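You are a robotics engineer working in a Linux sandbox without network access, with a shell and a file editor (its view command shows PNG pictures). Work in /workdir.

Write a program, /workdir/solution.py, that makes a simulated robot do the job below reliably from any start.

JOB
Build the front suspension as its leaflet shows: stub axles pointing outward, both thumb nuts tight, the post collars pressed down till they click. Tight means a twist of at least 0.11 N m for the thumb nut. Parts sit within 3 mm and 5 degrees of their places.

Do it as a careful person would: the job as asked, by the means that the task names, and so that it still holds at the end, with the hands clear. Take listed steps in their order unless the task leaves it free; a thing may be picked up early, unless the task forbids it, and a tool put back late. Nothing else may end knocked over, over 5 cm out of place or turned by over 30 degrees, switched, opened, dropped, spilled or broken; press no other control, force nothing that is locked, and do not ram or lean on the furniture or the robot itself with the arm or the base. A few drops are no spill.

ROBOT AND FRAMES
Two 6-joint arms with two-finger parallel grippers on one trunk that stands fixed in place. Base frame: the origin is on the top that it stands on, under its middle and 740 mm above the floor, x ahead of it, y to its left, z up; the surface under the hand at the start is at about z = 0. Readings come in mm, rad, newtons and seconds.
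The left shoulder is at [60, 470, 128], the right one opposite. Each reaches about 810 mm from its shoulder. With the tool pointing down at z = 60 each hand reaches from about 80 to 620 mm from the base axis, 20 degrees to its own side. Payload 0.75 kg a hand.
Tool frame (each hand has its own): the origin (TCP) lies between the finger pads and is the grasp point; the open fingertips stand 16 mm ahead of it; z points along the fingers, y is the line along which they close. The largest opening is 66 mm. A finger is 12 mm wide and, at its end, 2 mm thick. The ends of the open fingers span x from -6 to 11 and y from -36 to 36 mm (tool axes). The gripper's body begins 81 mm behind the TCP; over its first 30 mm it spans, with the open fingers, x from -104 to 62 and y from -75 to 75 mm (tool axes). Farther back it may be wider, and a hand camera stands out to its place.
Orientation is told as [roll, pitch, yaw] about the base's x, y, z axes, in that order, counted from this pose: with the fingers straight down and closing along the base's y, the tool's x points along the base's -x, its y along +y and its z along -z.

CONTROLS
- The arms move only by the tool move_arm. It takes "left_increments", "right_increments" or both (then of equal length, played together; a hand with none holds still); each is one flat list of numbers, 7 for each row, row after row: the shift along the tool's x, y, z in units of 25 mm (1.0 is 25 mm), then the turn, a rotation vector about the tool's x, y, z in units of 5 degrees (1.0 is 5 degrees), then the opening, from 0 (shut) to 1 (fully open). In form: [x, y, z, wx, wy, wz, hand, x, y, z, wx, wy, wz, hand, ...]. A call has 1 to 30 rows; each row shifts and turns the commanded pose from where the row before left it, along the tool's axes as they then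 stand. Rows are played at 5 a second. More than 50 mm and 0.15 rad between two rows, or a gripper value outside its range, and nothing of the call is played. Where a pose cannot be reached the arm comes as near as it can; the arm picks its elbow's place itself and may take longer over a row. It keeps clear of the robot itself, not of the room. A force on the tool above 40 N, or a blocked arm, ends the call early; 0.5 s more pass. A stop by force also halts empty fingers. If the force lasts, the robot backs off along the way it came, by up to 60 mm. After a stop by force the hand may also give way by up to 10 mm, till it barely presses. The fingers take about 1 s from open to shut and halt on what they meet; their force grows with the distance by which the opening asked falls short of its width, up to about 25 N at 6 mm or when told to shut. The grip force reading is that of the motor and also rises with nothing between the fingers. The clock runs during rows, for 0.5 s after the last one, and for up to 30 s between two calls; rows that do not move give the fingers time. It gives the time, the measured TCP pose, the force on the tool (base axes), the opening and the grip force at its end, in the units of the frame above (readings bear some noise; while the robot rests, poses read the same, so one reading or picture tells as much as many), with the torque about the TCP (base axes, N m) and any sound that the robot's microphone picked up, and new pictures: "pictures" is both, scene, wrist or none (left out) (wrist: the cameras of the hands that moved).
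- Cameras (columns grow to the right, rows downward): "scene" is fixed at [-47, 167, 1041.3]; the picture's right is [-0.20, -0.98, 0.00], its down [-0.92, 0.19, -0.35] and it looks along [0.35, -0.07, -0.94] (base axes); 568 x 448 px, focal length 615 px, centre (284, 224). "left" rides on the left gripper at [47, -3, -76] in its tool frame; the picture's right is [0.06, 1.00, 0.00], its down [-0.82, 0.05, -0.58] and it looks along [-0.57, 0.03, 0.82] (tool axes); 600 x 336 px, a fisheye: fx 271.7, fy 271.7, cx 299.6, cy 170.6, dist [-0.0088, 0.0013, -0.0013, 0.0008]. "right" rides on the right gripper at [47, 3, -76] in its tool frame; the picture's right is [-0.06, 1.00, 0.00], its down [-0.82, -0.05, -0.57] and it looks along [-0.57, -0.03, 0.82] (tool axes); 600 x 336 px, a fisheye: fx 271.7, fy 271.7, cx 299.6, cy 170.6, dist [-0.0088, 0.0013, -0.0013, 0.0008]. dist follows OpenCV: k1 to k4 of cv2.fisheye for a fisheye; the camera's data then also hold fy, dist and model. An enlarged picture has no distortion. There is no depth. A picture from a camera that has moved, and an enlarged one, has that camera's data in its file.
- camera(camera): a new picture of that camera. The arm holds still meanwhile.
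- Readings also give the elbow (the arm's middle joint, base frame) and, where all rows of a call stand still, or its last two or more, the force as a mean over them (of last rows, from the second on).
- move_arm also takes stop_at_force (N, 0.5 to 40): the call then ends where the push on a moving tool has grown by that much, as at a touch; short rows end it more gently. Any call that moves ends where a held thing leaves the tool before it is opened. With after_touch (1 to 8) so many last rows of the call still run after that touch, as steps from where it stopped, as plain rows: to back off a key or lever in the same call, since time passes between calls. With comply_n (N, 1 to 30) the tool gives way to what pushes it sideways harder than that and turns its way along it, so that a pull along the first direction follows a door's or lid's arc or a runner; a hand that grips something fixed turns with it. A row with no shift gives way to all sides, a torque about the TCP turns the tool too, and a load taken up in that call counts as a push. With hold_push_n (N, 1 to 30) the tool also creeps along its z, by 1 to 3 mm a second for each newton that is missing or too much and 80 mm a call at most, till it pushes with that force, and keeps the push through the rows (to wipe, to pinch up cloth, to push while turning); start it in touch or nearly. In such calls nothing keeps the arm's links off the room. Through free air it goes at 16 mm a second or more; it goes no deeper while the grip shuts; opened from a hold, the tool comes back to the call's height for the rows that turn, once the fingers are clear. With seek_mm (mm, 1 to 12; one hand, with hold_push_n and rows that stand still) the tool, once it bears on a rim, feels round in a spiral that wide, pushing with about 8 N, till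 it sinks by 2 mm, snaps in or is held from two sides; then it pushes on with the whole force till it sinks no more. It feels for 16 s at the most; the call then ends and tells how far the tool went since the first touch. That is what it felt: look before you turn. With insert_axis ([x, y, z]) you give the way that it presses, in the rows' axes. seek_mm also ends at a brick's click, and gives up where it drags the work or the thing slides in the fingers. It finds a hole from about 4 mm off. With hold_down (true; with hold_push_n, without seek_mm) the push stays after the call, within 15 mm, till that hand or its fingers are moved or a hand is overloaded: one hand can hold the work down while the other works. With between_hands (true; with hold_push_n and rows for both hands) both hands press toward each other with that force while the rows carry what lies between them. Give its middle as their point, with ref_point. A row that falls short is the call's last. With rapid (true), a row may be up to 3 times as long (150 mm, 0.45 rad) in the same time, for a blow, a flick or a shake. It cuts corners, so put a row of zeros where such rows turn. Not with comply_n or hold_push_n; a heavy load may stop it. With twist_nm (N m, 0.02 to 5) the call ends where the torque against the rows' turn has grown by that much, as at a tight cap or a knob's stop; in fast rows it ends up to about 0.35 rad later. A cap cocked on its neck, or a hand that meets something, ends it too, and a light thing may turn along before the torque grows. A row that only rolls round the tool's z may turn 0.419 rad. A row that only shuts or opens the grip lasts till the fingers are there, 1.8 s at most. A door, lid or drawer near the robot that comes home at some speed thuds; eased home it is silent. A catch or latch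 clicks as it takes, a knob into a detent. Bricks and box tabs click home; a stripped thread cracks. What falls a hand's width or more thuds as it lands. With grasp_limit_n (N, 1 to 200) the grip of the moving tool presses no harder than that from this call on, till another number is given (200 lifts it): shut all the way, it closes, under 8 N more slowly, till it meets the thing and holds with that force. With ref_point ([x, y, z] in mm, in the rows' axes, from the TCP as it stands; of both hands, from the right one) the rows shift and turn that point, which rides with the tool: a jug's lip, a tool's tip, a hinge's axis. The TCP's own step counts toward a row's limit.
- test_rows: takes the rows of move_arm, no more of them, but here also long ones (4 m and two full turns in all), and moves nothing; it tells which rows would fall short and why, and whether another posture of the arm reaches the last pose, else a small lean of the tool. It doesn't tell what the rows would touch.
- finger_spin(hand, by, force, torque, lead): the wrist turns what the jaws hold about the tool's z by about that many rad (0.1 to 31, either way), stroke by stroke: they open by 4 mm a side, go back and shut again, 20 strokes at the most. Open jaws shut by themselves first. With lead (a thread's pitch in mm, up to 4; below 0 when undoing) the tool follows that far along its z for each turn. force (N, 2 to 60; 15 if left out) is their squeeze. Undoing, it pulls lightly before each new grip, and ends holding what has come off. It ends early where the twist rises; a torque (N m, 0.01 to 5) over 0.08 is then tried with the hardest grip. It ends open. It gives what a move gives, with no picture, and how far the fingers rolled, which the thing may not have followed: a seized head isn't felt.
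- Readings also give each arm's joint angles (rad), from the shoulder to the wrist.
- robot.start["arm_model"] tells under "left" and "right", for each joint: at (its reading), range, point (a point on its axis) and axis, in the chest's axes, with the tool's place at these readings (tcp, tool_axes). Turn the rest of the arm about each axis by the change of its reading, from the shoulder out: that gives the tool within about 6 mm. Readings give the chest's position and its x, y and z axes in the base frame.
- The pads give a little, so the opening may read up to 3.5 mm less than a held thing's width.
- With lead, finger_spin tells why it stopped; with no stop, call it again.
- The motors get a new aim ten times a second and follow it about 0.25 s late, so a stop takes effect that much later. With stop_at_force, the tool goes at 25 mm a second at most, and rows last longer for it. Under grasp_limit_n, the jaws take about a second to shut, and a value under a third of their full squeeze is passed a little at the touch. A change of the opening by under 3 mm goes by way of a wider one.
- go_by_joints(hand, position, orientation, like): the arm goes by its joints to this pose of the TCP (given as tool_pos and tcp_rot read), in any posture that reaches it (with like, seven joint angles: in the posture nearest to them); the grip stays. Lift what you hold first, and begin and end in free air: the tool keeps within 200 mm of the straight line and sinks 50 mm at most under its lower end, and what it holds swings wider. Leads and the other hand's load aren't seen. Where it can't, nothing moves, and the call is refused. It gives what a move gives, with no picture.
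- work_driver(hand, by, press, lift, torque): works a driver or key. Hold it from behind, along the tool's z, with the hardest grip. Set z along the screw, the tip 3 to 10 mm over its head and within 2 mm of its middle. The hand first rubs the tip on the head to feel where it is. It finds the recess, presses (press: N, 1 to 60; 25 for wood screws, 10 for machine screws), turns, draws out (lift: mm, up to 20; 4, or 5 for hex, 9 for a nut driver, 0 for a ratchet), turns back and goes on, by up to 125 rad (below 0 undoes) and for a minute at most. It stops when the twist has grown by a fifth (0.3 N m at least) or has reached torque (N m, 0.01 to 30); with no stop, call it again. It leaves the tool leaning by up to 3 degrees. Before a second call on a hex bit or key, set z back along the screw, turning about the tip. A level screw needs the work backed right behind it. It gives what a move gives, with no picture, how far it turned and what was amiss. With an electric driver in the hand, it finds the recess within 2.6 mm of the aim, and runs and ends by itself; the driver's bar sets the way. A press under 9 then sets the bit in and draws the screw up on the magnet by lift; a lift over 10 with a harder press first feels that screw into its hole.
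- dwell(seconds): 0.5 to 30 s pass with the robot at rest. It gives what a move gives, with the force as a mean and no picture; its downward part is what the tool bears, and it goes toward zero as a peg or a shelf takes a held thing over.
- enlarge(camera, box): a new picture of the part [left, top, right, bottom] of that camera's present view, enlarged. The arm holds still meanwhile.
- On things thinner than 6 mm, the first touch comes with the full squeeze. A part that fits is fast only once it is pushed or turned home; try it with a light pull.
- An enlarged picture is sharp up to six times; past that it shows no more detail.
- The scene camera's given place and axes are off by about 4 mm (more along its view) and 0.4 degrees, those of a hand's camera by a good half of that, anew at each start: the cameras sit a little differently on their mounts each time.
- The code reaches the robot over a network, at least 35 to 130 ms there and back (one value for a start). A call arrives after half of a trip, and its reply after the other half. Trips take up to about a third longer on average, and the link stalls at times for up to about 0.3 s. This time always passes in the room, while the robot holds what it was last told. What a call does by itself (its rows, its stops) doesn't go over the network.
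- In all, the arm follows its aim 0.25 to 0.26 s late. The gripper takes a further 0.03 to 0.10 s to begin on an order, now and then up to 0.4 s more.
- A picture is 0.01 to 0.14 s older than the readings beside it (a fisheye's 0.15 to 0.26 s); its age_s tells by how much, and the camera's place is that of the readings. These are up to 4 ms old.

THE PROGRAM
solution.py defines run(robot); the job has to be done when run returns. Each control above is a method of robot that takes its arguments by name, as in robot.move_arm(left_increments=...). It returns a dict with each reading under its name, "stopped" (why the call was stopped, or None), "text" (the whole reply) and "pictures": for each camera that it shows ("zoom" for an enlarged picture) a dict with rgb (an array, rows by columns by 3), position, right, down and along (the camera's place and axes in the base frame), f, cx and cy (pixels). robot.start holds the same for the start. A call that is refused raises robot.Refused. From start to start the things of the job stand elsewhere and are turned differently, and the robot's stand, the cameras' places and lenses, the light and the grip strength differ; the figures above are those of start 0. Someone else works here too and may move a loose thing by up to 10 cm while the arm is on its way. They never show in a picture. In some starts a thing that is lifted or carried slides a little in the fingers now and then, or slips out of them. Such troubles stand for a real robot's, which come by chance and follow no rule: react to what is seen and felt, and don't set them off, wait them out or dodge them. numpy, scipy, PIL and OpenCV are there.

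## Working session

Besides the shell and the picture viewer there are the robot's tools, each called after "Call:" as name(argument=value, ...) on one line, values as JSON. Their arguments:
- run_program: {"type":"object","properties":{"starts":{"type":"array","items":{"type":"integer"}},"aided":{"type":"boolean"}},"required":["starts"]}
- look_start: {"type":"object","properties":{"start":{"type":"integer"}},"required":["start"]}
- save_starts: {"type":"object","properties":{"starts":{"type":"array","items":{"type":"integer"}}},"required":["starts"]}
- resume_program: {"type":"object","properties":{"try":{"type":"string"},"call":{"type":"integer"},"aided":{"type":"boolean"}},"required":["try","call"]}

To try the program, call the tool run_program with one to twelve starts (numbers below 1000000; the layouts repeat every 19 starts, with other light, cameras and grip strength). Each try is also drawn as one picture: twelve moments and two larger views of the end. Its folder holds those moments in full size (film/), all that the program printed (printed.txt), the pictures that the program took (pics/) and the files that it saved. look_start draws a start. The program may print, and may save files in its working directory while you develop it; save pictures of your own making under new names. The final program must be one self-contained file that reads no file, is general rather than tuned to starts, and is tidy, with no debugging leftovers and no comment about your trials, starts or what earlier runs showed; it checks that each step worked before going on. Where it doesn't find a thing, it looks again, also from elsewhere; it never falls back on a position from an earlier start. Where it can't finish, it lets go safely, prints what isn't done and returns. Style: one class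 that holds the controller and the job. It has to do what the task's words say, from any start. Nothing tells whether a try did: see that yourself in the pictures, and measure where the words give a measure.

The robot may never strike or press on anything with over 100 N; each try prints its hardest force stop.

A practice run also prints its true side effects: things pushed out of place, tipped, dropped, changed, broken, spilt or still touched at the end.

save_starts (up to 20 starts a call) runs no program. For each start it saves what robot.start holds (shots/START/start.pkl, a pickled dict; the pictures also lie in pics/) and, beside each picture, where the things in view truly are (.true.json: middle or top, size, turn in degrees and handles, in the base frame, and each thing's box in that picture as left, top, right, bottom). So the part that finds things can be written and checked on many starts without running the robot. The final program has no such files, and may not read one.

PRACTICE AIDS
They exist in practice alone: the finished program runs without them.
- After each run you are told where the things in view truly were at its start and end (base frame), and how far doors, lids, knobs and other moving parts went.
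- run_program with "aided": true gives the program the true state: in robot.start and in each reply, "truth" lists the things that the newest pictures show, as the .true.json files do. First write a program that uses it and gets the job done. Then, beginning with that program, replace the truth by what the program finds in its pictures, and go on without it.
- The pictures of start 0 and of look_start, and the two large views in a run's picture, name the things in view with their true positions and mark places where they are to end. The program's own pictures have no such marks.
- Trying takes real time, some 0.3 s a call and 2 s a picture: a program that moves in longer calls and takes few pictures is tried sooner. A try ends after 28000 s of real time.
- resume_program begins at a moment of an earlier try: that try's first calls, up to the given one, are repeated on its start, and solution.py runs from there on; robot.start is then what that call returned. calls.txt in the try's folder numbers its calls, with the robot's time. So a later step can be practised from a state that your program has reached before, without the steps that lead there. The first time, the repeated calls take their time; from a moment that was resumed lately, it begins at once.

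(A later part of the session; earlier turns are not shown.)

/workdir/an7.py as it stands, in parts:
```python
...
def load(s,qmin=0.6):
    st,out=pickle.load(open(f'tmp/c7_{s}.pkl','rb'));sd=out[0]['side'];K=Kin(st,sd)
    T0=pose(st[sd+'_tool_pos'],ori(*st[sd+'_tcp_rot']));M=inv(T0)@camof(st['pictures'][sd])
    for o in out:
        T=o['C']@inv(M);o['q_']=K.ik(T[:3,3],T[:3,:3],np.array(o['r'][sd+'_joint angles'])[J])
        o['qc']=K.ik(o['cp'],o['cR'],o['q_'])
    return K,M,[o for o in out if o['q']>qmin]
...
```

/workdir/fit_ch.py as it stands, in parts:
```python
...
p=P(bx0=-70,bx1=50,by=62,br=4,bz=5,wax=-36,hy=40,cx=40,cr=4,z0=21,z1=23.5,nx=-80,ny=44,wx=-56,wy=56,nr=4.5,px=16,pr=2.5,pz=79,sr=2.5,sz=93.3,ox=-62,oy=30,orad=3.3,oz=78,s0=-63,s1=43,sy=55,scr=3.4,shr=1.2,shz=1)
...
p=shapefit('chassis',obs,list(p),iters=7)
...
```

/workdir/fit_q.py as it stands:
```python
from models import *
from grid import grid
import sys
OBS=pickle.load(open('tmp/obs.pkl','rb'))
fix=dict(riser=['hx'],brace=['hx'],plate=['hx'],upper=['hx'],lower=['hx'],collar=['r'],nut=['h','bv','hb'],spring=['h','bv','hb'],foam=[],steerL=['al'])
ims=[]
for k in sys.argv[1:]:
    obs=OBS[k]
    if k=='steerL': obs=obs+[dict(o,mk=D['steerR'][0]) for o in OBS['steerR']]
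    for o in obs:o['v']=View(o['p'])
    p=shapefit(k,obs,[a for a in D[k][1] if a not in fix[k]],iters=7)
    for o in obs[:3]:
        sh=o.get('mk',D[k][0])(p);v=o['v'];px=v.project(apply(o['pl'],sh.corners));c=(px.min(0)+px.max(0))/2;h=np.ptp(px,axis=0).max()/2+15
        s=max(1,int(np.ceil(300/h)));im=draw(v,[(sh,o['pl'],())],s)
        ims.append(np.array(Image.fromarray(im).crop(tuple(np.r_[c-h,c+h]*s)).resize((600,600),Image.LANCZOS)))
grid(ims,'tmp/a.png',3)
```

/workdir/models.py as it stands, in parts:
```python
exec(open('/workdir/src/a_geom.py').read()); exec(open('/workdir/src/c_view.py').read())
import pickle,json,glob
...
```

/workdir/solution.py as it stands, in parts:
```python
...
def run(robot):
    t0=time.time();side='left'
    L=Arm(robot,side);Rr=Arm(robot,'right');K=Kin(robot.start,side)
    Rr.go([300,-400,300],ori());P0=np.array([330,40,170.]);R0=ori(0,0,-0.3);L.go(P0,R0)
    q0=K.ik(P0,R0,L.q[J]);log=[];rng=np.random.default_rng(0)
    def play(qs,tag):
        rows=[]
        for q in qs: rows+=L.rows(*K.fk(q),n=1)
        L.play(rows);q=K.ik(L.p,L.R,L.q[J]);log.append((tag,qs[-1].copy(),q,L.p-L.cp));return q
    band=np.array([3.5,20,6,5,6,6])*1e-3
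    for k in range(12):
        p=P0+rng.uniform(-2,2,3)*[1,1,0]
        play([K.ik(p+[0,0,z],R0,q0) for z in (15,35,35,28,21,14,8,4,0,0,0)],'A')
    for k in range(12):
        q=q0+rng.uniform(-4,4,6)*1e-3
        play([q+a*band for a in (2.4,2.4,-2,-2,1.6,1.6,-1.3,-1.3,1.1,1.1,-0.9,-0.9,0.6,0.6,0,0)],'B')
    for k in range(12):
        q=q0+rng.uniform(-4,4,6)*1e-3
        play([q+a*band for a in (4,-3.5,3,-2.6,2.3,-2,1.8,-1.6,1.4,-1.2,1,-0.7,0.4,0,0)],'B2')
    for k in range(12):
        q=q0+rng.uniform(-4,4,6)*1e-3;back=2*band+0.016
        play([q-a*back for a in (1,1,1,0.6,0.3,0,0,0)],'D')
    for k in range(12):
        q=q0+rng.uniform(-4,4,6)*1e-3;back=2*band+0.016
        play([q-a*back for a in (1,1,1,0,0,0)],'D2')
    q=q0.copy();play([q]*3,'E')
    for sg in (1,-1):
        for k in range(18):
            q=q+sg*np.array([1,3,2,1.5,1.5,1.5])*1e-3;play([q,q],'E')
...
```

Call:
run_program(starts=[2,7,11])

```text
start 2: the program crashed; ended at 38 s after 15 calls; force stops 0; side effects: none; picture: runs/009_start2/film.png
truly, at the start (base frame, mm): riser block middle [266.0, 117.0, 4.0], turned 97.0 degrees; lower wishbone middle [355.0, 218.0, 23.0], turned 158.0 degrees; left steering block middle [166.0, 111.0, 9.0], turned 115.0 degrees; kingpin spring middle [236.0, 205.0, 6.0], turned 102.0 degrees; upper wishbone middle [316.0, 359.0, 4.0], turned 63.0 degrees; riser block middle [164.0, -37.0, 4.0], turned -20.0 degrees; lower wishbone middle [136.0, -125.0, 23.0], turned 99.0 degrees; right steering block middle [419.0, -73.0, 9.0], turned 110.0 degrees; kingpin spring middle [265.0, 16.0, 6.0], turned -48.0 degrees; upper wishbone middle [343.0, -164.0, 4.0], turned -94.0 degrees; cross brace middle [454.0, -209.0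, 4.0], turned 86.0 degrees; foam bumper middle [441.0, 272.0, 11.0], turned -82.0 degrees; bumper plate middle [306.0, -37.0, 4.0], turned 12.0 degrees; thumb nut middle [211.0, 260.0, 6.0], turned -87.0 degrees; post collar middle [222.0, 44.0, 5.0], turned -105.0 degrees; thumb nut middle [182.0, 41.0, 6.0], turned -27.0 degrees
truly, at the end (base frame, mm): riser block middle [266.0, 117.0, 4.0], turned 97.0 degrees; lower wishbone middle [355.0, 218.0, 23.0], turned 158.0 degrees; left steering block middle [166.0, 111.0, 9.0], turned 115.0 degrees; kingpin spring middle [236.0, 205.0, 6.0], turned 102.0 degrees; upper wishbone middle [316.0, 359.0, 4.0], turned 63.0 degrees; riser block middle [164.0, -37.0, 4.0], turned -20.0 degrees; lower wishbone middle [136.0, -125.0, 23.0], turned 99.0 degrees; right steering block middle [419.0, -73.0, 9.0], turned 110.0 degrees; kingpin spring middle [265.0, 16.0, 6.0], turned -48.0 degrees; upper wishbone middle [343.0, -164.0, 4.0], turned -94.0 degrees; cross brace middle [454.0, -209.0, 4.0], turned 86.0 degrees; foam bumper middle [441.0, 272.0, 11.0], turned -82.0 degrees; bumper plate middle [306.0, -37.0, 4.0], turned 12.0 degrees; thumb nut middle [211.0, 260.0, 6.0], turned -87.0 degrees; post collar middle [222.0, 44.0, 5.0], turned -105.0 degrees; thumb nut middle [182.0, 41.0, 6.0], turned -27.0 degrees
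Traceback (most recent call last):
  File "solution.py", line 88, in run
    play([q+a*band for a in (2.4,2.4,-2,-2,1.6,1.6,-1.3,-1.3,1.1,1.1,-0.9,-0.9,0.6,0.6,0,0)],'B')
    ~~~~^^^^^^^^^^^^^^^^^^^^^^^^^^^^^^^^^^^^^^^^^^^^^^^^^^^^^^^^^^^^^^^^^^^^^^^^^^^^^^^^^^^^^^^^^
  File "solution.py", line 81, in play
    L.play(rows);q=K.ik(L.p,L.R,L.q[J]);log.append((tag,qs[-1].copy(),q,L.p-L.cp));return q
    ~~~~~~^^^^^^
  File "solution.py", line 28, in play
    r=s.robot.move_arm(**{s.side+'_increments':[float(x) for row in rows[i:i+30] for x in row]},**k)
Refused: row 3 steps farther than a row can; nothing moved

start 7: the program crashed; ended at 38 s after 15 calls; force stops 0; side effects: none; picture: runs/009_start7/film.png
truly, at the start (base frame, mm): riser block middle [269.0, 125.0, 4.0], turned 120.0 degrees; lower wishbone middle [455.0, -40.0, 23.0], turned -99.0 degrees; left steering block middle [386.0, -70.0, 9.0], turned -114.0 degrees; kingpin spring middle [307.0, 303.0, 6.0], turned -159.0 degrees; upper wishbone middle [314.0, 204.0, 4.0], turned 122.0 degrees; riser block middle [165.0, -27.0, 4.0], turned -48.0 degrees; lower wishbone middle [171.0, -168.0, 23.0], turned 160.0 degrees; right steering block middle [326.0, -135.0, 9.0], turned -89.0 degrees; kingpin spring middle [300.0, -85.0, 6.0], turned 12.0 degrees; upper wishbone middle [347.0, -244.0, 4.0], turned -89.0 degrees; cross brace middle [441.0, -184.0, 4.0], turned -158.0 degrees; foam bumper middle [418.0, 379.0, 11.0], turned -150.0 degrees; bumper plate middle [394.0, 130.0, 4.0], turned -3.0 degrees; thumb nut middle [203.0, 217.0, 6.0], turned -65.0 degrees; post collar middle [220.0, 90.0, 5.0], turned 143.0 degrees; thumb nut middle [235.0, -100.0, 6.0], turned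 -89.0 degrees
truly, at the end (base frame, mm): riser block middle [269.0, 125.0, 4.0], turned 120.0 degrees; lower wishbone middle [455.0, -40.0, 23.0], turned -99.0 degrees; left steering block middle [386.0, -70.0, 9.0], turned -114.0 degrees; kingpin spring middle [307.0, 303.0, 6.0], turned -159.0 degrees; upper wishbone middle [314.0, 204.0, 4.0], turned 122.0 degrees; riser block middle [165.0, -27.0, 4.0], turned -48.0 degrees; lower wishbone middle [171.0, -168.0, 23.0], turned 160.0 degrees; right steering block middle [326.0, -135.0, 9.0], turned -89.0 degrees; kingpin spring middle [300.0, -85.0, 6.0], turned 12.0 degrees; upper wishbone middle [347.0, -244.0, 4.0], turned -89.0 degrees; cross brace middle [441.0, -184.0, 4.0], turned -158.0 degrees; foam bumper middle [418.0, 379.0, 11.0], turned -150.0 degrees; bumper plate middle [394.0, 130.0, 4.0], turned -3.0 degrees; thumb nut middle [203.0, 217.0, 6.0], turned -65.0 degrees; post collar middle [220.0, 90.0, 5.0], turned 143.0 degrees; thumb nut middle [235.0, -100.0, 6.0], turned -89.0 degrees
Traceback (most recent call last):
  File "solution.py", line 88, in run
    play([q+a*band for a in (2.4,2.4,-2,-2,1.6,1.6,-1.3,-1.3,1.1,1.1,-0.9,-0.9,0.6,0.6,0,0)],'B')
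    ~~~~^^^^^^^^^^^^^^^^^^^^^^^^^^^^^^^^^^^^^^^^^^^^^^^^^^^^^^^^^^^^^^^^^^^^^^^^^^^^^^^^^^^^^^^^^
  File "solution.py", line 81, in play
    L.play(rows);q=K.ik(L.p,L.R,L.q[J]);log.append((tag,qs[-1].copy(),q,L.p-L.cp));return q
    ~~~~~~^^^^^^
  File "solution.py", line 28, in play
    r=s.robot.move_arm(**{s.side+'_increments':[float(x) for row in rows[i:i+30] for x in row]},**k)
Refused: row 3 steps farther than a row can; nothing moved

start 11: the program crashed; ended at 39 s after 15 calls; force stops 0; side effects: none; picture: runs/009_start11/film.png
truly, at the start (base frame, mm): riser block middle [208.0, 87.0, 4.0], turned 154.0 degrees; lower wishbone middle [378.0, 284.0, 23.0], turned -131.0 degrees; left steering block middle [220.0, 385.0, 9.0], turned 85.0 degrees; kingpin spring middle [414.0, 155.0, 6.0], turned -27.0 degrees; upper wishbone middle [288.0, 363.0, 4.0], turned 90.0 degrees; riser block middle [285.0, 28.0, 4.0], turned 121.0 degrees; lower wishbone middle [195.0, -202.0, 23.0], turned 6.0 degrees; right steering block middle [194.0, -117.0, 9.0], turned -132.0 degrees; kingpin spring middle [391.0, -146.0, 6.0], turned 56.0 degrees; upper wishbone middle [321.0, -105.0, 4.0], turned -75.0 degrees; cross brace middle [108.0, 27.0, 4.0], turned -152.0 degrees; foam bumper middle [447.0, 422.0, 11.0], turned 12.0 degrees; bumper plate middle [380.0, 84.0, 4.0], turned 93.0 degrees; thumb nut middle [75.0, 172.0, 6.0], turned -160.0 degrees; post collar middle [240.0, 274.0, 5.0], turned 175.0 degrees; thumb nut middle [156.0, 86.0, 6.0], turned 149.0 degrees
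truly, at the end (base frame, mm): riser block middle [208.0, 87.0, 4.0], turned 154.0 degrees; lower wishbone middle [378.0, 284.0, 23.0], turned -131.0 degrees; left steering block middle [220.0, 385.0, 9.0], turned 85.0 degrees; kingpin spring middle [414.0, 155.0, 6.0], turned -27.0 degrees; upper wishbone middle [288.0, 363.0, 4.0], turned 90.0 degrees; riser block middle [285.0, 28.0, 4.0], turned 121.0 degrees; lower wishbone middle [195.0, -202.0, 23.0], turned 6.0 degrees; right steering block middle [194.0, -117.0, 9.0], turned -132.0 degrees; kingpin spring middle [391.0, -146.0, 6.0], turned 56.0 degrees; upper wishbone middle [321.0, -105.0, 4.0], turned -75.0 degrees; cross brace middle [108.0, 27.0, 4.0], turned -152.0 degrees; foam bumper middle [447.0, 422.0, 11.0], turned 12.0 degrees; bumper plate middle [380.0, 84.0, 4.0], turned 93.0 degrees; thumb nut middle [75.0, 172.0, 6.0], turned -160.0 degrees; post collar middle [240.0, 274.0, 5.0], turned 175.0 degrees; thumb nut middle [156.0, 86.0, 6.0], turned 149.0 degrees
Traceback (most recent call last):
  File "solution.py", line 88, in run
    play([q+a*band for a in (2.4,2.4,-2,-2,1.6,1.6,-1.3,-1.3,1.1,1.1,-0.9,-0.9,0.6,0.6,0,0)],'B')
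    ~~~~^^^^^^^^^^^^^^^^^^^^^^^^^^^^^^^^^^^^^^^^^^^^^^^^^^^^^^^^^^^^^^^^^^^^^^^^^^^^^^^^^^^^^^^^^
  File "solution.py", line 81, in play
    L.play(rows);q=K.ik(L.p,L.R,L.q[J]);log.append((tag,qs[-1].copy(),q,L.p-L.cp));return q
    ~~~~~~^^^^^^
  File "solution.py", line 28, in play
    r=s.robot.move_arm(**{s.side+'_increments':[float(x) for row in rows[i:i+30] for x in row]},**k)
Refused: row 3 steps farther than a row can; nothing moved
```

```bash
cd /workdir; python - <<'E'
import pickle,numpy as np
np.set_printoptions(precision=2,suppress=True,linewidth=200)
for s in (2,7,11):
    log=pickle.load(open(f'runs/009_start{s}/log.pkl','rb'))
    for t in ('A','B','B2','D','D2'):
        L=[l for l in log if l[0]==t][1:];e=np.array([l[2]-l[1] for l in L])*1e3;p=np.array([l[3] for l in L])
        print(s,t,'mean',e.mean(0).round(1),'sd',e.std(0).round(1),'xyz sd',p.std(0))
    L=[l for l in log if l[0]=='E'];q=np.array([l[2] for l in L])*1e3
    for j in range(6):print('  ',j,' '.join('%.0f'%x for x in q[:,j]-q[0,j]))
E
```

```text
Traceback (most recent call last):
  File "<stdin>", line 4, in <module>
FileNotFoundError: [Errno 2] No such file or directory: 'runs/009_start2/log.pkl'
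```

```bash
cd /workdir; sed -i 's/band=np.array(\[3.5,20,6,5,6,6\])/band=np.array([3.5,0,6,5,6,6])/; s/back=2\*band+0.016/back=2*band+np.array([16,0,16,16,16,16])*1e-3/' solution.py; sed -i 's/q=q0+rng.uniform(-4,4,6)\*1e-3/q=q0+rng.uniform(-4,4,6)*1e-3*(band>0)/' solution.py
cat > an9.py <<'E'
import pickle,numpy as np,glob,sys
np.set_printoptions(precision=2,suppress=True,linewidth=200)
for f in glob.glob(f'runs/{sys.argv[1]}_start*/log.pkl'):
    log=pickle.load(open(f,'rb'));print(f)
    for t in dict.fromkeys(l[0] for l in log):
        if t=='E':continue
        L=[l for l in log if l[0]==t][1:];e=np.array([l[2]-l[1] for l in L])*1e3;p=np.array([l[3] for l in L])
        print(t,'mean',e.mean(0).round(1),'sd',e.std(0).round(1),'xyz sd',p.std(0))
    L=[l for l in log if l[0]=='E'];q=np.array([l[2] for l in L])*1e3
    if L:
      for j in range(6):print('  ',j,' '.join('%.0f'%x for x in q[:,j]-q[0,j]))
E
```

```text
(no output)
```

Call:
run_program(starts=[2,7])

```text
start 2: the program ran to its end; ended at 209 s after 99 calls; force stops 0; side effects: none; picture: runs/010_start2/film.png
truly, at the start (base frame, mm): riser block middle [266.0, 117.0, 4.0], turned 97.0 degrees; lower wishbone middle [355.0, 218.0, 23.0], turned 158.0 degrees; left steering block middle [166.0, 111.0, 9.0], turned 115.0 degrees; kingpin spring middle [236.0, 205.0, 6.0], turned 102.0 degrees; upper wishbone middle [316.0, 359.0, 4.0], turned 63.0 degrees; riser block middle [164.0, -37.0, 4.0], turned -20.0 degrees; lower wishbone middle [136.0, -125.0, 23.0], turned 99.0 degrees; right steering block middle [419.0, -73.0, 9.0], turned 110.0 degrees; kingpin spring middle [265.0, 16.0, 6.0], turned -48.0 degrees; upper wishbone middle [343.0, -164.0, 4.0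], turned -94.0 degrees; cross brace middle [454.0, -209.0, 4.0], turned 86.0 degrees; foam bumper middle [441.0, 272.0, 11.0], turned -82.0 degrees; bumper plate middle [306.0, -37.0, 4.0], turned 12.0 degrees; thumb nut middle [211.0, 260.0, 6.0], turned -87.0 degrees; post collar middle [222.0, 44.0, 5.0], turned -105.0 degrees; thumb nut middle [182.0, 41.0, 6.0], turned -27.0 degrees
truly, at the end (base frame, mm): riser block middle [266.0, 117.0, 4.0], turned 97.0 degrees; lower wishbone middle [355.0, 218.0, 23.0], turned 158.0 degrees; left steering block middle [166.0, 111.0, 9.0], turned 115.0 degrees; kingpin spring middle [236.0, 205.0, 6.0], turned 102.0 degrees; upper wishbone middle [316.0, 359.0, 4.0], turned 63.0 degrees; riser block middle [164.0, -37.0, 4.0], turned -20.0 degrees; lower wishbone middle [136.0, -125.0, 23.0], turned 99.0 degrees; right steering block middle [419.0, -73.0, 9.0], turned 110.0 degrees; kingpin spring middle [265.0, 16.0, 6.0], turned -48.0 degrees; upper wishbone middle [343.0, -164.0, 4.0], turned -94.0 degrees; cross brace middle [454.0, -209.0, 4.0], turned 86.0 degrees; foam bumper middle [441.0, 272.0, 11.0], turned -82.0 degrees; bumper plate middle [306.0, -37.0, 4.0], turned 12.0 degrees; thumb nut middle [211.0, 260.0, 6.0], turned -87.0 degrees; post collar middle [222.0, 44.0, 5.0], turned -105.0 degrees; thumb nut middle [182.0, 41.0, 6.0], turned -27.0 degrees
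wall 175.8704710006714

start 7: the program ran to its end; ended at 210 s after 99 calls; force stops 0; side effects: none; picture: runs/010_start7/film.png
truly, at the start (base frame, mm): riser block middle [269.0, 125.0, 4.0], turned 120.0 degrees; lower wishbone middle [455.0, -40.0, 23.0], turned -99.0 degrees; left steering block middle [386.0, -70.0, 9.0], turned -114.0 degrees; kingpin spring middle [307.0, 303.0, 6.0], turned -159.0 degrees; upper wishbone middle [314.0, 204.0, 4.0], turned 122.0 degrees; riser block middle [165.0, -27.0, 4.0], turned -48.0 degrees; lower wishbone middle [171.0, -168.0, 23.0], turned 160.0 degrees; right steering block middle [326.0, -135.0, 9.0], turned -89.0 degrees; kingpin spring middle [300.0, -85.0, 6.0], turned 12.0 degrees; upper wishbone middle [347.0, -244.0, 4.0], turned -89.0 degrees; cross brace middle [441.0, -184.0, 4.0], turned -158.0 degrees; foam bumper middle [418.0, 379.0, 11.0], turned -150.0 degrees; bumper plate middle [394.0, 130.0, 4.0], turned -3.0 degrees; thumb nut middle [203.0, 217.0, 6.0], turned -65.0 degrees; post collar middle [220.0, 90.0, 5.0], turned 143.0 degrees; thumb nut middle [235.0, -100.0, 6.0], turned -89.0 degrees
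truly, at the end (base frame, mm): riser block middle [269.0, 125.0, 4.0], turned 120.0 degrees; lower wishbone middle [455.0, -40.0, 23.0], turned -99.0 degrees; left steering block middle [386.0, -70.0, 9.0], turned -114.0 degrees; kingpin spring middle [307.0, 303.0, 6.0], turned -159.0 degrees; upper wishbone middle [314.0, 204.0, 4.0], turned 122.0 degrees; riser block middle [165.0, -27.0, 4.0], turned -48.0 degrees; lower wishbone middle [171.0, -168.0, 23.0], turned 160.0 degrees; right steering block middle [326.0, -135.0, 9.0], turned -89.0 degrees; kingpin spring middle [300.0, -85.0, 6.0], turned 12.0 degrees; upper wishbone middle [347.0, -244.0, 4.0], turned -89.0 degrees; cross brace middle [441.0, -184.0, 4.0], turned -158.0 degrees; foam bumper middle [418.0, 379.0, 11.0], turned -150.0 degrees; bumper plate middle [394.0, 130.0, 4.0], turned -3.0 degrees; thumb nut middle [203.0, 217.0, 6.0], turned -65.0 degrees; post collar middle [220.0, 90.0, 5.0], turned 143.0 degrees; thumb nut middle [235.0, -100.0, 6.0], turned -89.0 degrees
wall 175.62572312355042
```

```bash
cd /workdir; python an9.py 010
```

```text
runs/010_start7/log.pkl
A mean [  0.7  20.4 -10.5  -4.2   4.7   2.6] sd [1.1 6.1 3.1 0.7 2.1 1.4] xyz sd [0.52 0.41 3.3 ]
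B mean [ 0.7 14.3 -7.2 -3.5  8.   0.4] sd [1.  1.4 3.3 2.2 4.  2.9] xyz sd [0.29 0.35 1.13]
B2 mean [  0.4  11.9 -11.9  -1.5   9.9   0.1] sd [0.9 0.7 2.7 1.2 2.9 1.9] xyz sd [0.35 0.48 0.86]
D mean [  1.1  13.4 -22.3  -5.6   7.3  -1.1] sd [0.9 0.7 5.7 1.6 2.4 2.9] xyz sd [0.68 0.67 1.67]
D2 mean [  0.4  14.7 -21.2  -4.1   7.   -1.8] sd [1.2 0.8 6.9 1.9 4.7 3.2] xyz sd [0.45 0.56 1.95]
   0 0 2 2 6 6 8 8 10 9 11 12 12 13 14 16 17 18 19 19 19 19 19 19 18 17 15 15 14 14 11 9 10 9 7 7 5 3
   1 0 -0 1 2 1 3 6 5 12 13 17 19 20 23 26 33 32 33 36 37 37 38 37 38 38 38 36 37 38 37 38 37 36 31 30 26 27
   2 0 3 6 8 12 16 17 24 23 28 30 34 37 35 37 36 47 46 46 47 48 45 44 43 38 37 39 31 28 24 23 18 19 19 20 17 12
   3 0 -1 3 2 3 6 7 7 14 13 14 14 19 19 20 19 20 26 26 27 23 23 24 23 23 22 18 16 13 13 11 5 5 7 7 5 5
   4 0 -0 -1 -1 4 2 6 3 5 6 8 8 8 10 8 21 13 15 16 18 19 18 18 14 14 13 9 10 12 3 5 7 5 -3 -3 -7 -2
   5 0 2 1 5 6 8 8 10 10 11 19 19 20 19 21 21 20 26 27 27 28 27 28 25 25 23 23 22 22 19 10 8 10 8 8 8 6
runs/010_start2/log.pkl
A mean [  1.2  25.1 -19.3  -2.1  11.7  -1.4] sd [1.5 5.7 3.1 0.6 1.8 2.3] xyz sd [0.54 0.57 3.17]
B mean [ 0.8 17.6 -7.3 -2.8  7.1  2.2] sd [1.1 2.5 4.  1.7 2.6 2.4] xyz sd [0.46 0.37 2.24]
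B2 mean [  0.4  13.6 -13.8  -0.6   9.5  -0.1] sd [1.1 0.8 3.5 1.4 3.3 1.5] xyz sd [0.47 0.88 1.1 ]
D mean [ -0.7  14.8 -20.   -1.3   4.1  -1.9] sd [0.8 0.5 4.5 1.4 2.8 2.7] xyz sd [0.57 0.36 1.37]
D2 mean [  1.   15.2 -24.   -3.4   7.9  -0.3] sd [1.9 0.9 6.1 1.7 2.8 2.7] xyz sd [0.92 0.84 1.71]
   0 0 1 2 4 6 8 8 8 8 10 10 9 11 14 15 14 14 16 17 17 17 16 17 15 15 15 14 11 10 9 9 9 8 8 6 4 1
   1 0 -1 -2 -2 2 1 2 3 11 12 17 18 19 22 26 25 30 33 33 38 38 37 38 37 38 38 39 37 38 37 36 34 35 34 32 23 22
   2 0 19 21 22 20 32 30 31 34 37 38 41 43 43 47 56 56 54 56 53 54 55 43 42 42 40 37 40 38 39 39 42 32 31 30 27 27
   3 0 1 6 6 5 6 11 12 12 11 17 18 17 17 24 25 25 25 25 24 28 26 22 23 18 17 18 19 18 11 10 10 10 8 9 8 8
   4 0 -7 -6 -6 3 -3 -1 -0 4 6 8 6 9 9 14 8 13 19 17 20 19 18 24 20 16 16 11 9 9 6 4 -3 3 1 -1 -7 -7
   5 0 -1 0 0 2 4 8 7 9 10 9 8 19 22 23 22 21 23 24 25 23 23 24 24 24 17 16 14 12 11 12 12 11 10 9 0 -1
```

```bash
cd /workdir; mkdir -p old; cp -r src old/src1; mv ba0.py fit_ch.py fit_p.py fit_q.py mont.py lay.py devlib.py old/ 
sed -i "s#/workdir/src/a_geom.py#/workdir/old/src1/a_geom.py#; s#/workdir/src/c_view.py#/workdir/old/src1/c_view.py#" models.py
cat > src/a_geom.py <<'E'
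"""Builds the front suspension of the leaflet with two soft arms, guided by the hand cameras."""
from itertools import product
from types import SimpleNamespace as Record

import cv2
import numpy as np
from scipy.spatial.transform import Rotation

X, Y, Z = np.eye(3)
DOWN = np.diag([-1.0, 1.0, -1.0])
norm = np.linalg.norm
rad = np.radians


# ---------------------------------------------------------------- poses (mm and rad, 4 x 4 matrices)

def turn(vector):
    return cv2.Rodrigues(np.asarray(vector, float))[0]


def turn_of(matrix):
    axis = np.array([matrix[2, 1] - matrix[1, 2], matrix[0, 2] - matrix[2, 0], matrix[1, 0] - matrix[0, 1]]) / 2
    sine, cosine = np.sqrt(axis @ axis), (matrix[0, 0] + matrix[1, 1] + matrix[2, 2] - 1) / 2
    if cosine < -0.9:
        return Rotation.from_matrix(matrix[:3, :3]).as_rotvec()
    return axis * np.arctan2(sine, cosine) / sine if sine > 1e-9 else axis


def pose(position=(0, 0, 0), rotation=None, yaw=0.0):
    out = np.eye(4)
    out[:3, :3] = turn(Z * yaw) if rotation is None else rotation
    out[:3, 3] = position
    return out


def inv(a):
    return pose(-a[:3, :3].T @ a[:3, 3], a[:3, :3].T)


def apply(a, points):
    return np.asarray(points, float) @ a[:3, :3].T + a[:3, 3]


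def twist(six):
    return pose(six[:3], turn(six[3:]))


def twist_of(a):
    return np.concatenate([a[:3, 3], turn_of(a)])


def shifted(a, by):
    return pose(a[:3, 3] + by, a[:3, :3])


def turned(a, by, about):
    """The pose turned by a rotation vector about a point, both in the outer frame."""
    rotation = turn(by)
    return pose(about - rotation @ about, rotation) @ a


def adjoint(a):
    """Carries a twist from the frame of the pose into the outer frame."""
    x, y, z = a[:3, 3]
    out = np.zeros((6, 6))
    out[:3, :3] = out[3:, 3:] = a[:3, :3]
    out[:3, 3:] = np.array([[0, -z, y], [z, 0, -x], [-y, x, 0]]) @ a[:3, :3]
    return out


def yaw_of(a):
    return np.arctan2(a[1, 0], a[0, 0])


def tilt_of(a):
    return np.arccos(np.clip(a[2, 2], -1, 1))


def wrap(angle):
    return (angle + np.pi) % (2 * np.pi) - np.pi


def unit(v):
    return v / np.maximum(norm(v, axis=-1, keepdims=True), 1e-12)


def spread(*sigmas):
    """Information matrix of a pose from its six standard deviations (mm, then degrees)."""
    return np.diag(1 / np.r_[sigmas[:3], rad(sigmas[3:])] ** 2)


# ---------------------------------------------------------------- outlines, solids and shapes

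def circle(radius, x=0.0, y=0.0, count=24):
    a = np.arange(count) * 2 * np.pi / count
    return np.c_[x + radius * np.cos(a), y + radius * np.sin(a)]


def rounded(corners, radii, steps=4):
    """The counter-clockwise polygon with its corners rounded."""
    corners = np.asarray(corners, float)
    out = []
    for k, radius in enumerate(np.broadcast_to(radii, len(corners))):
        a, b = unit(corners[k] - corners[k - 1]), unit(corners[(k + 1) % len(corners)] - corners[k])
        if radius == 0:
            out.append(corners[k])
            continue
        bend = np.arccos(a @ b)
        middle = corners[k] + unit(b - a) * radius / np.cos(bend / 2)
        angles = np.arctan2(-a[0], a[1]) + np.linspace(0, bend, steps + 1)
        out += list(middle + radius * np.c_[np.cos(angles), np.sin(angles)])
    return np.array(out)


def box(x0, x1, y0, y1, radius=0.0):
    return rounded([(x0, y0), (x1, y0), (x1, y1), (x0, y1)], radius)


def strip(a, b, width):
    a, b = np.array(a, float), np.array(b, float)
    side = unit(b - a)[::-1] * [1, -1] * width / 2
    return np.array([a + side, b + side, b - side, a - side])


def inset(outline, by):
    after = unit(np.roll(outline, -1, 0) - outline)[:, ::-1] * [-1, 1]
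    before = np.roll(after, 1, 0)
    return outline + by * (after + before) / (1 + (after * before).sum(1))[:, None]


def loft(levels, holes=(), frame=None, gap=1.5, weight=1.0, blocks=True):
    """A convex solid through outlines at rising heights, with sample points on its edges."""
    rings = np.array([np.c_[outline, np.full(len(outline), z)] for outline, z in levels])
    along = np.roll(rings, -1, 1) - rings
    faces = unit(np.cross(along[:-1] + along[1:], rings[1:] - rings[:-1]))
    count = rings.shape[1]
    bands = np.concatenate([np.tile(-Z, (1, count, 1)), faces, np.tile(Z, (1, count, 1))])
    lines = [(rings, along, bands[:-1], bands[1:], gap * 0.6),
             (rings[:-1], rings[1:] - rings[:-1], np.roll(faces, 1, 1), faces, gap)]
    for x, y, radius, z in holes:
        ring = np.c_[circle(radius * 1.006, x, y), np.full(24, z)]
        run = np.roll(ring, -1, 0) - ring
        lines.append((ring, run, np.tile(Z, (24, 1)), unit(np.cross(Z, run)), 0.0))
    samples = []
    for *parts, step in lines:
        start, run, first, second = (p.reshape(-1, 3) for p in parts)
        length = norm(run, axis=1)
        pieces = np.maximum(1, np.round(length / (step or 9))).astype(int)
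        k = np.repeat(np.arange(len(start)), pieces)
        part = (np.concatenate([np.arange(n) for n in pieces]) + 0.5) / pieces[k]
        share = np.minimum(1, length[k] / pieces[k] / (step or 0.4))
        samples.append((start[k] + run[k] * part[:, None], unit(run[k]), first[k], second[k], share * weight))
    point, tangent, first, second, share = (np.concatenate(a) for a in zip(*samples))
    frame = np.eye(4) if frame is None else frame
    rotation = frame[:3, :3].T
    normals = np.r_[faces.reshape(-1, 3), [-Z, Z]] @ rotation
    anchors = apply(frame, np.r_[rings[:-1].reshape(-1, 3), rings[0, :1], rings[-1, :1]])
    corners = apply(frame, rings.reshape(-1, 3))
    return Record(point=apply(frame, point), tangent=tangent @ rotation, first=first @ rotation,
                  second=second @ rotation, weight=share, normals=normals, offsets=(normals * anchors).sum(1),
                  corners=corners, low=corners.min(0), high=corners.max(0), blocks=blocks)


def prism(outline, z0, z1, bevel=0.0, holes=(), **more):
    """An upright prism with bevelled rims; holes are (x, y, radius) in its top."""
    inner = inset(outline, bevel)
    levels = [(inner, z0), (outline, z0 + bevel), (outline, z1 - bevel), (inner, z1)] if bevel \
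        else [(outline, z0), (outline, z1)]
    return loft(levels, [(*hole, z1) for hole in holes], **more)


def pin(x, y, radius, z0, z1, taper, rise, **more):
    return loft([(circle(radius, x, y), z0), (circle(radius, x, y), z1 - rise), (circle(radius - taper, x, y), z1)],
                **more)


def depth(solid, points):
    """Signed distance from the solid's nearest face plane: below zero inside."""
    return (points @ solid.normals.T - solid.offsets).max(1)


def shadowed(solid, points, eye, margin):
    """Which of the points the eye cannot see for this solid."""
    ray = eye - points
    ray[np.abs(ray) < 1e-9] = 1e-9
    a, b = (solid.low - margin - points) / ray, (solid.high + margin - points) / ray
    near = np.flatnonzero(np.maximum(np.minimum(a, b).max(1), 0) < np.maximum(a, b).min(1))
    out = np.zeros(len(points), bool)
    if len(near):
        rate = ray[near] @ solid.normals.T
        rate[np.abs(rate) < 1e-9] = 1e-9
        reach = (solid.offsets + margin - points[near] @ solid.normals.T) / rate
        out[near] = np.where(rate < 0, reach, 0).max(1).clip(0) < np.where(rate > 0, reach, 1).min(1)
    return out


def union(solids, margin=0.25):
    """A rigid shape of solids, with those edge samples that lie on its surface."""
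    owner = np.concatenate([np.full(len(s.point), k) for k, s in enumerate(solids)])
    points = np.concatenate([s.point for s in solids])
    keep = np.concatenate([s.weight for s in solids]) > 0
    blocking = [(k, s) for k, s in enumerate(solids) if s.blocks]
    for k, solid in blocking:
        keep &= (owner == k) | (depth(solid, points) > 0.08)
    shape = Record(blocking=blocking, owner=owner[keep], margin=margin,
                   corners=np.concatenate([s.corners for s in solids]))
    for name in ("point", "tangent", "first", "second", "weight"):
        setattr(shape, name, np.concatenate([getattr(s, name) for s in solids])[keep])
    shape.crease = (shape.first * shape.second).sum(1) < np.cos(rad(28))
    shape.middle = (shape.corners.min(0) + shape.corners.max(0)) / 2
    shape.radius = norm(shape.corners - shape.middle, axis=1).max()
    shape.cloud = points[np.unique(np.round(points / 3), axis=0, return_index=True)[1]]
    return shape


def hidden_by(shape, place, points):
    """Which of the points a shape at this place hides from an eye at the origin."""
    back = inv(place)
    local = apply(back, points)
    return np.any([shadowed(solid, local, back[:3, 3], shape.margin) for _, solid in shape.blocking], axis=0)


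def distance(shape, place, points):
    local = apply(inv(place), points)
    return np.min([depth(solid, local) for _, solid in shape.blocking], axis=0)


def edges_of(shape, eye):
    """The indices of the edge samples that an eye sees, and which of them lie on a contour."""
    ray = eye - shape.point
    first, second = (ray * shape.first).sum(1) > 0, (ray * shape.second).sum(1) > 0
    seen = np.flatnonzero((first ^ second) | (first & shape.crease))
    if len(shape.blocking) > 1:
        points, owner = shape.point[seen], shape.owner[seen]
        seen = seen[~np.any([shadowed(s, points, eye, 0.02) & (owner != k) for k, s in shape.blocking], axis=0)]
    return seen, (first ^ second)[seen]


E
cat > src/c_view.py <<'E'
# ---------------------------------------------------------------- finding shapes in pictures

def view_of(picture):
    """An enlarged picture with its colour gradients."""
    smooth = cv2.GaussianBlur(picture["rgb"].astype(np.float32), (0, 0), 0.8)
    level = np.sqrt((cv2.blur(smooth.mean(2), (5, 5)) + 25) / 125)[..., None]
    dx = cv2.Sobel(smooth, cv2.CV_32F, 1, 0, scale=1 / 8) / level
    dy = cv2.Sobel(smooth, cv2.CV_32F, 0, 1, scale=1 / 8) / level
    return Record(smooth=smooth, dx=dx, dy=dy, grain=max(0.35, float(np.median(np.sqrt((dx ** 2).mean(2))))),
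                  f=picture["f"], centre=np.array([picture["cx"], picture["cy"]]) - 0.5,
                  size=np.array(smooth.shape[1::-1]), maps={})


def project(view, points):
    return view.f * points[..., :2] / np.maximum(points[..., 2:], 1e-3) + view.centre


def rays(view, pixels):
    pixels = np.asarray(pixels, float)
    return np.concatenate([(pixels - view.centre) / view.f, np.ones(pixels.shape[:-1] + (1,))], -1)


def visible(view, points, others=(), margin=3):
    """Which of the points (camera frame) lie in the picture with none of the other shapes before them."""
    pixels = project(view, points)
    keep = ((pixels > margin) & (pixels < view.size - 1 - margin)).all(-1) & (points[:, 2] > 10)
    for shape, place in others:
        index = np.flatnonzero(keep)
        keep[index[hidden_by(shape, place, points[index])]] = False
    return keep


def trace(view, shape, place, others=(), margin=3):
    """The visible edge samples: indices, pixels, normals in the picture, weights."""
    seen, contour = edges_of(shape, inv(place)[:3, 3])
    points = apply(place, shape.point[seen])
    keep = visible(view, points, others, margin)
    seen, contour, points = seen[keep], contour[keep], points[keep]
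    pixels = project(view, points)
    step = project(view, points + 0.1 * shape.tangent[seen] @ place[:3, :3].T) - pixels
    length = np.minimum(1, norm(step, axis=1) * points[:, 2] / view.f * 12)
    return seen, pixels, unit(step)[:, ::-1] * [1, -1], shape.weight[seen] * length * np.where(contour, 1, 0.7)


def peaks(view, pixels, normals, reach):
    """Offsets and strengths of the clearest edges that cross each normal."""
    steps = np.arange(-reach - 1, reach + 2)
    along = normals[:, ::-1] * [1, -1]
    gx = gy = 0
    for side in (-1.5, 0, 1.5):
        grid = ((pixels + side * along)[:, None] + steps[:, None] * normals[:, None]).astype(np.float32)
        gx = gx + cv2.remap(view.dx, grid, None, cv2.INTER_LINEAR) / 3
        gy = gy + cv2.remap(view.dy, grid, None, cv2.INTER_LINEAR) / 3
    nx, ny = normals.astype(np.float32).T[..., None, None]
    across, askew = (np.sqrt(np.einsum("ijk,ijk->ij", g, g) / 3) for g in (gx * nx + gy * ny, gx * ny - gy * nx))
    before, here, after = across[:, :-2], across[:, 1:-1], across[:, 2:]
    floor = cv2.morphologyEx(across, cv2.MORPH_OPEN, np.ones((1, 11)))
    strength = np.where((here >= before) & (here > after), here - (1.2 * askew + floor)[:, 1:-1], 0).clip(0)
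    offset = steps[1:-1] + 0.5 * (before - after) / np.minimum(before - 2 * here + after, -1e-6)
    best = np.argsort(-strength, 1)[:, :5]
    strength = np.take_along_axis(strength, best, 1) ** 2
    return np.take_along_axis(offset, best, 1), strength / (strength + (2.5 * view.grain) ** 2)


def slopes(view, shape, place, seen, normals):
    """How far each sample moves along its normal for a twist of the shape in its own frame."""
    points = apply(place, shape.point[seen])
    rate = np.c_[normals, -(normals * points[:, :2]).sum(1) / points[:, 2]] * view.f / points[:, 2:]
    rate = rate @ place[:3, :3]
    return np.c_[rate, np.cross(shape.point[seen], rate)]


def refine(view, shape, place, prior, others=(), reaches=(10, 5, 4), anchor=None):
    """Draws the shape on to the picture's edges while the prior holds it near the anchor.

    Gives its place in the camera's frame, the information on it, the share of its edges found and their amount.
    """
    anchor = place if anchor is None else anchor
    for reach in reaches:
        seen, pixels, normals, weight = trace(view, shape, place, others)
        if len(seen) < 12:
            return Record(place=anchor, information=prior, quality=0.0, count=0.0)
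        offset, strength = peaks(view, pixels, normals, reach)
        slope = slopes(view, shape, place, seen, normals)
        away, step = twist_of(inv(anchor) @ place), np.zeros(6)
        for sigma in np.geomspace(reach / 2.2, max(0.8, reach / 5), 6):
            miss = offset - (slope @ step)[:, None]
            belief = strength * np.exp(-0.5 * (miss / sigma) ** 2)
            total = belief.sum(1)
            trust = weight * total / (total + 0.25) / (2.5 * sigma) ** 2
            information = prior + slope.T @ (slope * trust[:, None])
            pull = slope.T @ (trust * (belief * miss).sum(1) / (total + 1e-9))
            step += np.linalg.solve(information, pull - prior @ (away + step))
        place = place @ twist(step)
    return Record(place=place, information=information, quality=float(weight @ belief.max(1) / weight.sum()),
                  count=weight.sum())


def sharp_edges(view):
    """How clearly each pixel lies on a sharp edge (0 to 1), and twice the direction of that edge's normal."""
    if "sharp" not in view.maps:
        xx, yy, xy = (cv2.GaussianBlur((a * b).mean(2), (0, 0), 1.0)
                      for a, b in ((view.dx, view.dx), (view.dy, view.dy), (view.dx, view.dy)))
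        strength = np.sqrt(np.sqrt((xx - yy) ** 2 + 4 * xy ** 2))
        strength = cv2.morphologyEx(strength, cv2.MORPH_TOPHAT, np.ones((9, 9))) ** 2
        view.maps["sharp"] = strength / (strength + (2.5 * view.grain) ** 2), np.arctan2(2 * xy, xx - yy)
    return view.maps["sharp"]


def edge_maps(view, shrink, pad):
    """Coarse maps of how near a sharp edge of each of twelve directions is."""
    if (shrink, pad) not in view.maps:
        strength, direction = sharp_edges(view)
        maps = []
        for k in range(12):
            layer = strength * np.exp(6 * (np.cos(direction - k * np.pi / 6) - 1)).astype(np.float32)
            layer = cv2.dilate(layer, np.ones((shrink, shrink)), anchor=(0, 0))[::shrink, ::shrink]
            maps.append(np.pad(cv2.GaussianBlur(layer, (0, 0), 0.7), pad, constant_values=0.15))
        view.maps[shrink, pad] = np.array(maps)
    return view.maps[shrink, pad]


def slide(view, shape, place, others=(), reach=40, shrink=3):
    """Shifts the shape across the line of sight to where its edges match best; gives the score and the place."""
    _, pixels, normals, weight = trace(view, shape, place, others, margin=-reach // 2)
    if len(pixels) < 12:
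        return 0.0, place
    total = np.cumsum(weight)
    pick = np.searchsorted(total, (np.arange(160) + 0.5) / 160 * total[-1])
    span = int(np.ceil(reach / shrink))
    pad = 32 * (span // 16 + 1) + 2
    layer = np.round(np.arctan2(normals[pick, 1], normals[pick, 0]) * 12 / np.pi).astype(int) % 12
    column, row = (np.floor((pixels[pick] + 0.5) / shrink).astype(int) + pad - span).T
    windows = np.lib.stride_tricks.sliding_window_view(edge_maps(view, shrink, pad), (2 * span + 1,) * 2, (1, 2))
    score = windows[layer, row, column].mean(0)
    down, right = np.unravel_index(score.argmax(), score.shape)
    shift = np.array([right - span, down - span, 0]) * shrink / view.f * apply(place, shape.middle)[2]
    return float(score.max()), shifted(place, shift)


E
cat > src/d_arm.py <<'E'
# ---------------------------------------------------------------- an arm's geometry

JOINTS = [0, 1, 3, 4, 5, 6]
STRETCHED = rad(26)
ERROR_SIGMA = np.r_[rad([2.5] * 6), [0.002, 0.004, 0.01, 0.01], [3.0] * 3, rad([0.25] * 3)]


def tool_pose(reply, side):
    return pose(reply[side + "_tool_pos"], Rotation.from_euler("xyz", reply[side + "_tcp_rot"]).as_matrix() @ DOWN)


def arm_of(start, side):
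    """An arm as its model tells it. Its error holds joint offsets, joint sags and the camera's shift on its mount."""
    model, picture = start["arm_model"][side], start["pictures"][side]
    chest = np.array(start["chest position"])
    home = pose(chest + model["tcp"], Rotation.from_matrix(np.array(model["tool_axes"]).T).as_matrix())
    axes = Rotation.from_matrix(np.array([picture[name] for name in ("right", "down", "along")]).T).as_matrix()
    zero = np.array(model["at"])[JOINTS]
    limits = np.array(model["range"])[JOINTS] + [0.04, -0.04]
    limits[2, 0] = STRETCHED
    return Record(side=side, zero=zero, home=home, limits=limits, axes=unit(np.array(model["axis"])[JOINTS]),
                  points=np.array(model["point"])[JOINTS] + chest, error=np.zeros(16),
                  mount=inv(tool_pose(start, side)) @ pose(picture["position"], axes),
                  lens=(picture["f"], np.array([picture["cx"], picture["cy"]]), picture["rgb"].shape[1::-1]),
                  q=zero.copy(), command=zero.copy(), aim=home, opening=1.0, width=OPEN, held=None, grip=None,
                  band=np.array([[-3, -8, -16, -5, -2, -4], [3, 28, 0, 2, 9, 4]]) / 1000)


def chain(arm, q):
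    """The tool's pose, and each joint's axis and a point on it."""
    rotation, shift = np.eye(3), np.zeros(3)
    axes, points = np.empty((6, 3)), np.empty((6, 3))
    for k in range(6):
        axes[k], points[k] = rotation @ arm.axes[k], rotation @ arm.points[k] + shift
        rotation = rotation @ turn(arm.axes[k] * (q[k] - arm.zero[k]))
        shift = points[k] - rotation @ arm.points[k]
    return pose(shift, rotation) @ arm.home, axes, points


def rates(axes, points, at):
    """The shift of a point and the turn for a unit step of each joint."""
    lever = at - points
    return np.vstack([(axes[:, [1, 2, 0]] * lever[:, [2, 0, 1]] - axes[:, [2, 0, 1]] * lever[:, [1, 2, 0]]).T, axes.T])


def miss_of(goal, now):
    return np.concatenate([goal[:3, 3] - now[:3, 3], turn_of(goal[:3, :3] @ now[:3, :3].T)])


def solve(arm, goal, q):
    """The joint angles near q at which the model gives this pose; None if there are none."""
    for _ in range(25):
        tool, axes, points = chain(arm, q)
        step = np.linalg.solve(rates(axes, points, tool[:3, 3]), miss_of(goal, tool))
        q = q + step * min(1.0, 0.5 / (np.abs(step).max() + 1e-12))
        if np.abs(step).max() < 1e-4:
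            return q
    return None


def sag_loads(arm, q):
    """Roughly the weight's torque (N m) on the shoulder, elbow and two wrist joints."""
    tool, axes, points = chain(arm, q)
    middles = (points[1] + points[2]) / 2, (points[2] + points[4]) / 2, (points[4] + tool[:3, 3]) / 2
    torques = np.array([-0.008 * rates(axes, points, middle)[2, 1:5] for middle in middles])
    return (torques * [[1, 0, 0, 0], [1, 1, 0, 0], [1, 1, 1, 1]]).sum(0)


def joint_error(arm, q):
    error = arm.error[:6].copy()
    error[1:5] += arm.error[6:10] * sag_loads(arm, q)
    return error


def true_tool(arm, q):
    return chain(arm, q + joint_error(arm, q))[0]


def true_mount(arm):
    return arm.mount @ twist(arm.error[10:])


def reach(arm, goal, near=None):
    """The joint readings at which the tool truly has this pose; None where it is out of reach."""
    wrist = goal[:3, 3] - 200 * goal[:3, 2] - arm.points[1]
    if norm(wrist) > 604 or norm(wrist[:2]) < 130:
        return None
    if near is None:
        waist, elbow = -np.arctan2(wrist[1], wrist[0]), 2 * np.arccos(norm(wrist) / 606) + 0.2
        shoulder = np.arctan2(norm(wrist[:2]), wrist[2]) - elbow / 2 - 0.1
        roll = wrap(waist + yaw_of(goal) + np.pi)
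        near = np.array([waist, shoulder, elbow, 0, np.pi - shoulder - elbow, roll])
    q = solve(arm, goal, near)
    if q is None:
        return None
    q = wrap(q - joint_error(arm, q - arm.error[:6]))
    return q if ((q > arm.limits[:, 0]) & (q < arm.limits[:, 1])).all() and q[4] > 0.25 else None


def camera_rates(arm, q):
    """The camera's true pose, and its twist in the base frame for a unit of each of the arm's errors."""
    tool, axes, points = chain(arm, q + joint_error(arm, q))
    camera, joints = tool @ true_mount(arm), rates(axes, points, np.zeros(3))
    return camera, np.hstack([joints, joints[:, 1:5] * sag_loads(arm, q), adjoint(camera)])


def hand_pose(position, yaw, pitch=0.0, roll=0.0):
    """A tool pointing down, turned about the vertical, then about its own y and x."""
    return pose(position, turn(Z * yaw) @ DOWN @ turn(Y * pitch) @ turn(X * roll))


E
python - <<'E'
exec(open('src/a_geom.py').read());OPEN=66;exec(open('src/d_arm.py').read())
import pickle,time
s=pickle.load(open('shots/0/start.pkl','rb'))
for sd in('left','right'):
    a=arm_of(s,sd);print(a.zero,a.points[1],norm(a.points[2]-a.points[1]),norm(a.points[4]-a.points[2]),norm(a.points[4]-a.home[:3,3]))
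    t=time.time()
    for y in (-2,-1,0,1,2,3):
        g=hand_pose((300,20,50),y,0.2,0.1);q=reach(a,g);print(y,q if q is None else (q.round(2),abs(miss_of(g,true_tool(a,q))).max()))
    print(time.time()-t, sag_loads(a,a.zero))
E
```

```text
[9.07920e-01 3.28470e-01 1.04650e+00 5.20000e-04 1.77849e+00 9.06520e-01] [ 60.  470.1 128.1] 305.8777043198801 300.0529453279871 199.81373826641646
-2 (array([ 1.12,  0.79,  0.96, -0.09,  1.6 , -0.87]), np.float64(2.2737367544323206e-13))
-1 (array([1.04, 0.78, 0.97, 0.11, 1.58, 0.04]), np.float64(1.7053025658242404e-13))
0 (array([0.99, 0.64, 1.23, 0.23, 1.3 , 0.94]), np.float64(2.5579538487363607e-13))
1 (array([1.03, 0.51, 1.46, 0.16, 1.  , 1.96]), np.float64(2.8421709430404007e-13))
2 None
3 (array([ 1.17,  0.61,  1.29, -0.24,  1.24, -2.03]), np.float64(8.526512829121202e-14))
0.045935869216918945 [ 6.58457485e+00  3.52241026e+00 -4.32151279e-04 -9.36750740e-03]
[ 8.90820e-01  2.43120e-01  1.10357e+00 -1.05000e-03  1.80886e+00
  8.89590e-01] [  60.  -469.9  128.1] 305.9183878095594 299.94254449810876 199.71965351462038
-2 (array([1.07, 0.62, 1.27, 0.13, 1.06, 3.01]), np.float64(2.4085977656795876e-08))
-1 (array([1.03, 0.76, 1.01, 0.23, 1.38, 1.98]), np.float64(3.979039320256561e-13))
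0 (array([1.07, 0.97, 0.61, 0.13, 1.74, 1.07]), np.float64(2.2737367544323206e-13))
1 (array([ 1.14,  1.03,  0.5 , -0.07,  1.82,  0.12]), np.float64(2.290789780090563e-10))
2 (array([ 1.19,  0.82,  0.9 , -0.21,  1.49, -0.79]), np.float64(2.467004378559068e-11))
3 (array([ 1.18,  0.65,  1.22, -0.19,  1.13, -1.77]), np.float64(8.810729923425242e-13))
0.10050415992736816 [ 6.09924034e+00  3.49828293e+00  7.77087748e-04 -1.11777205e-02]
```

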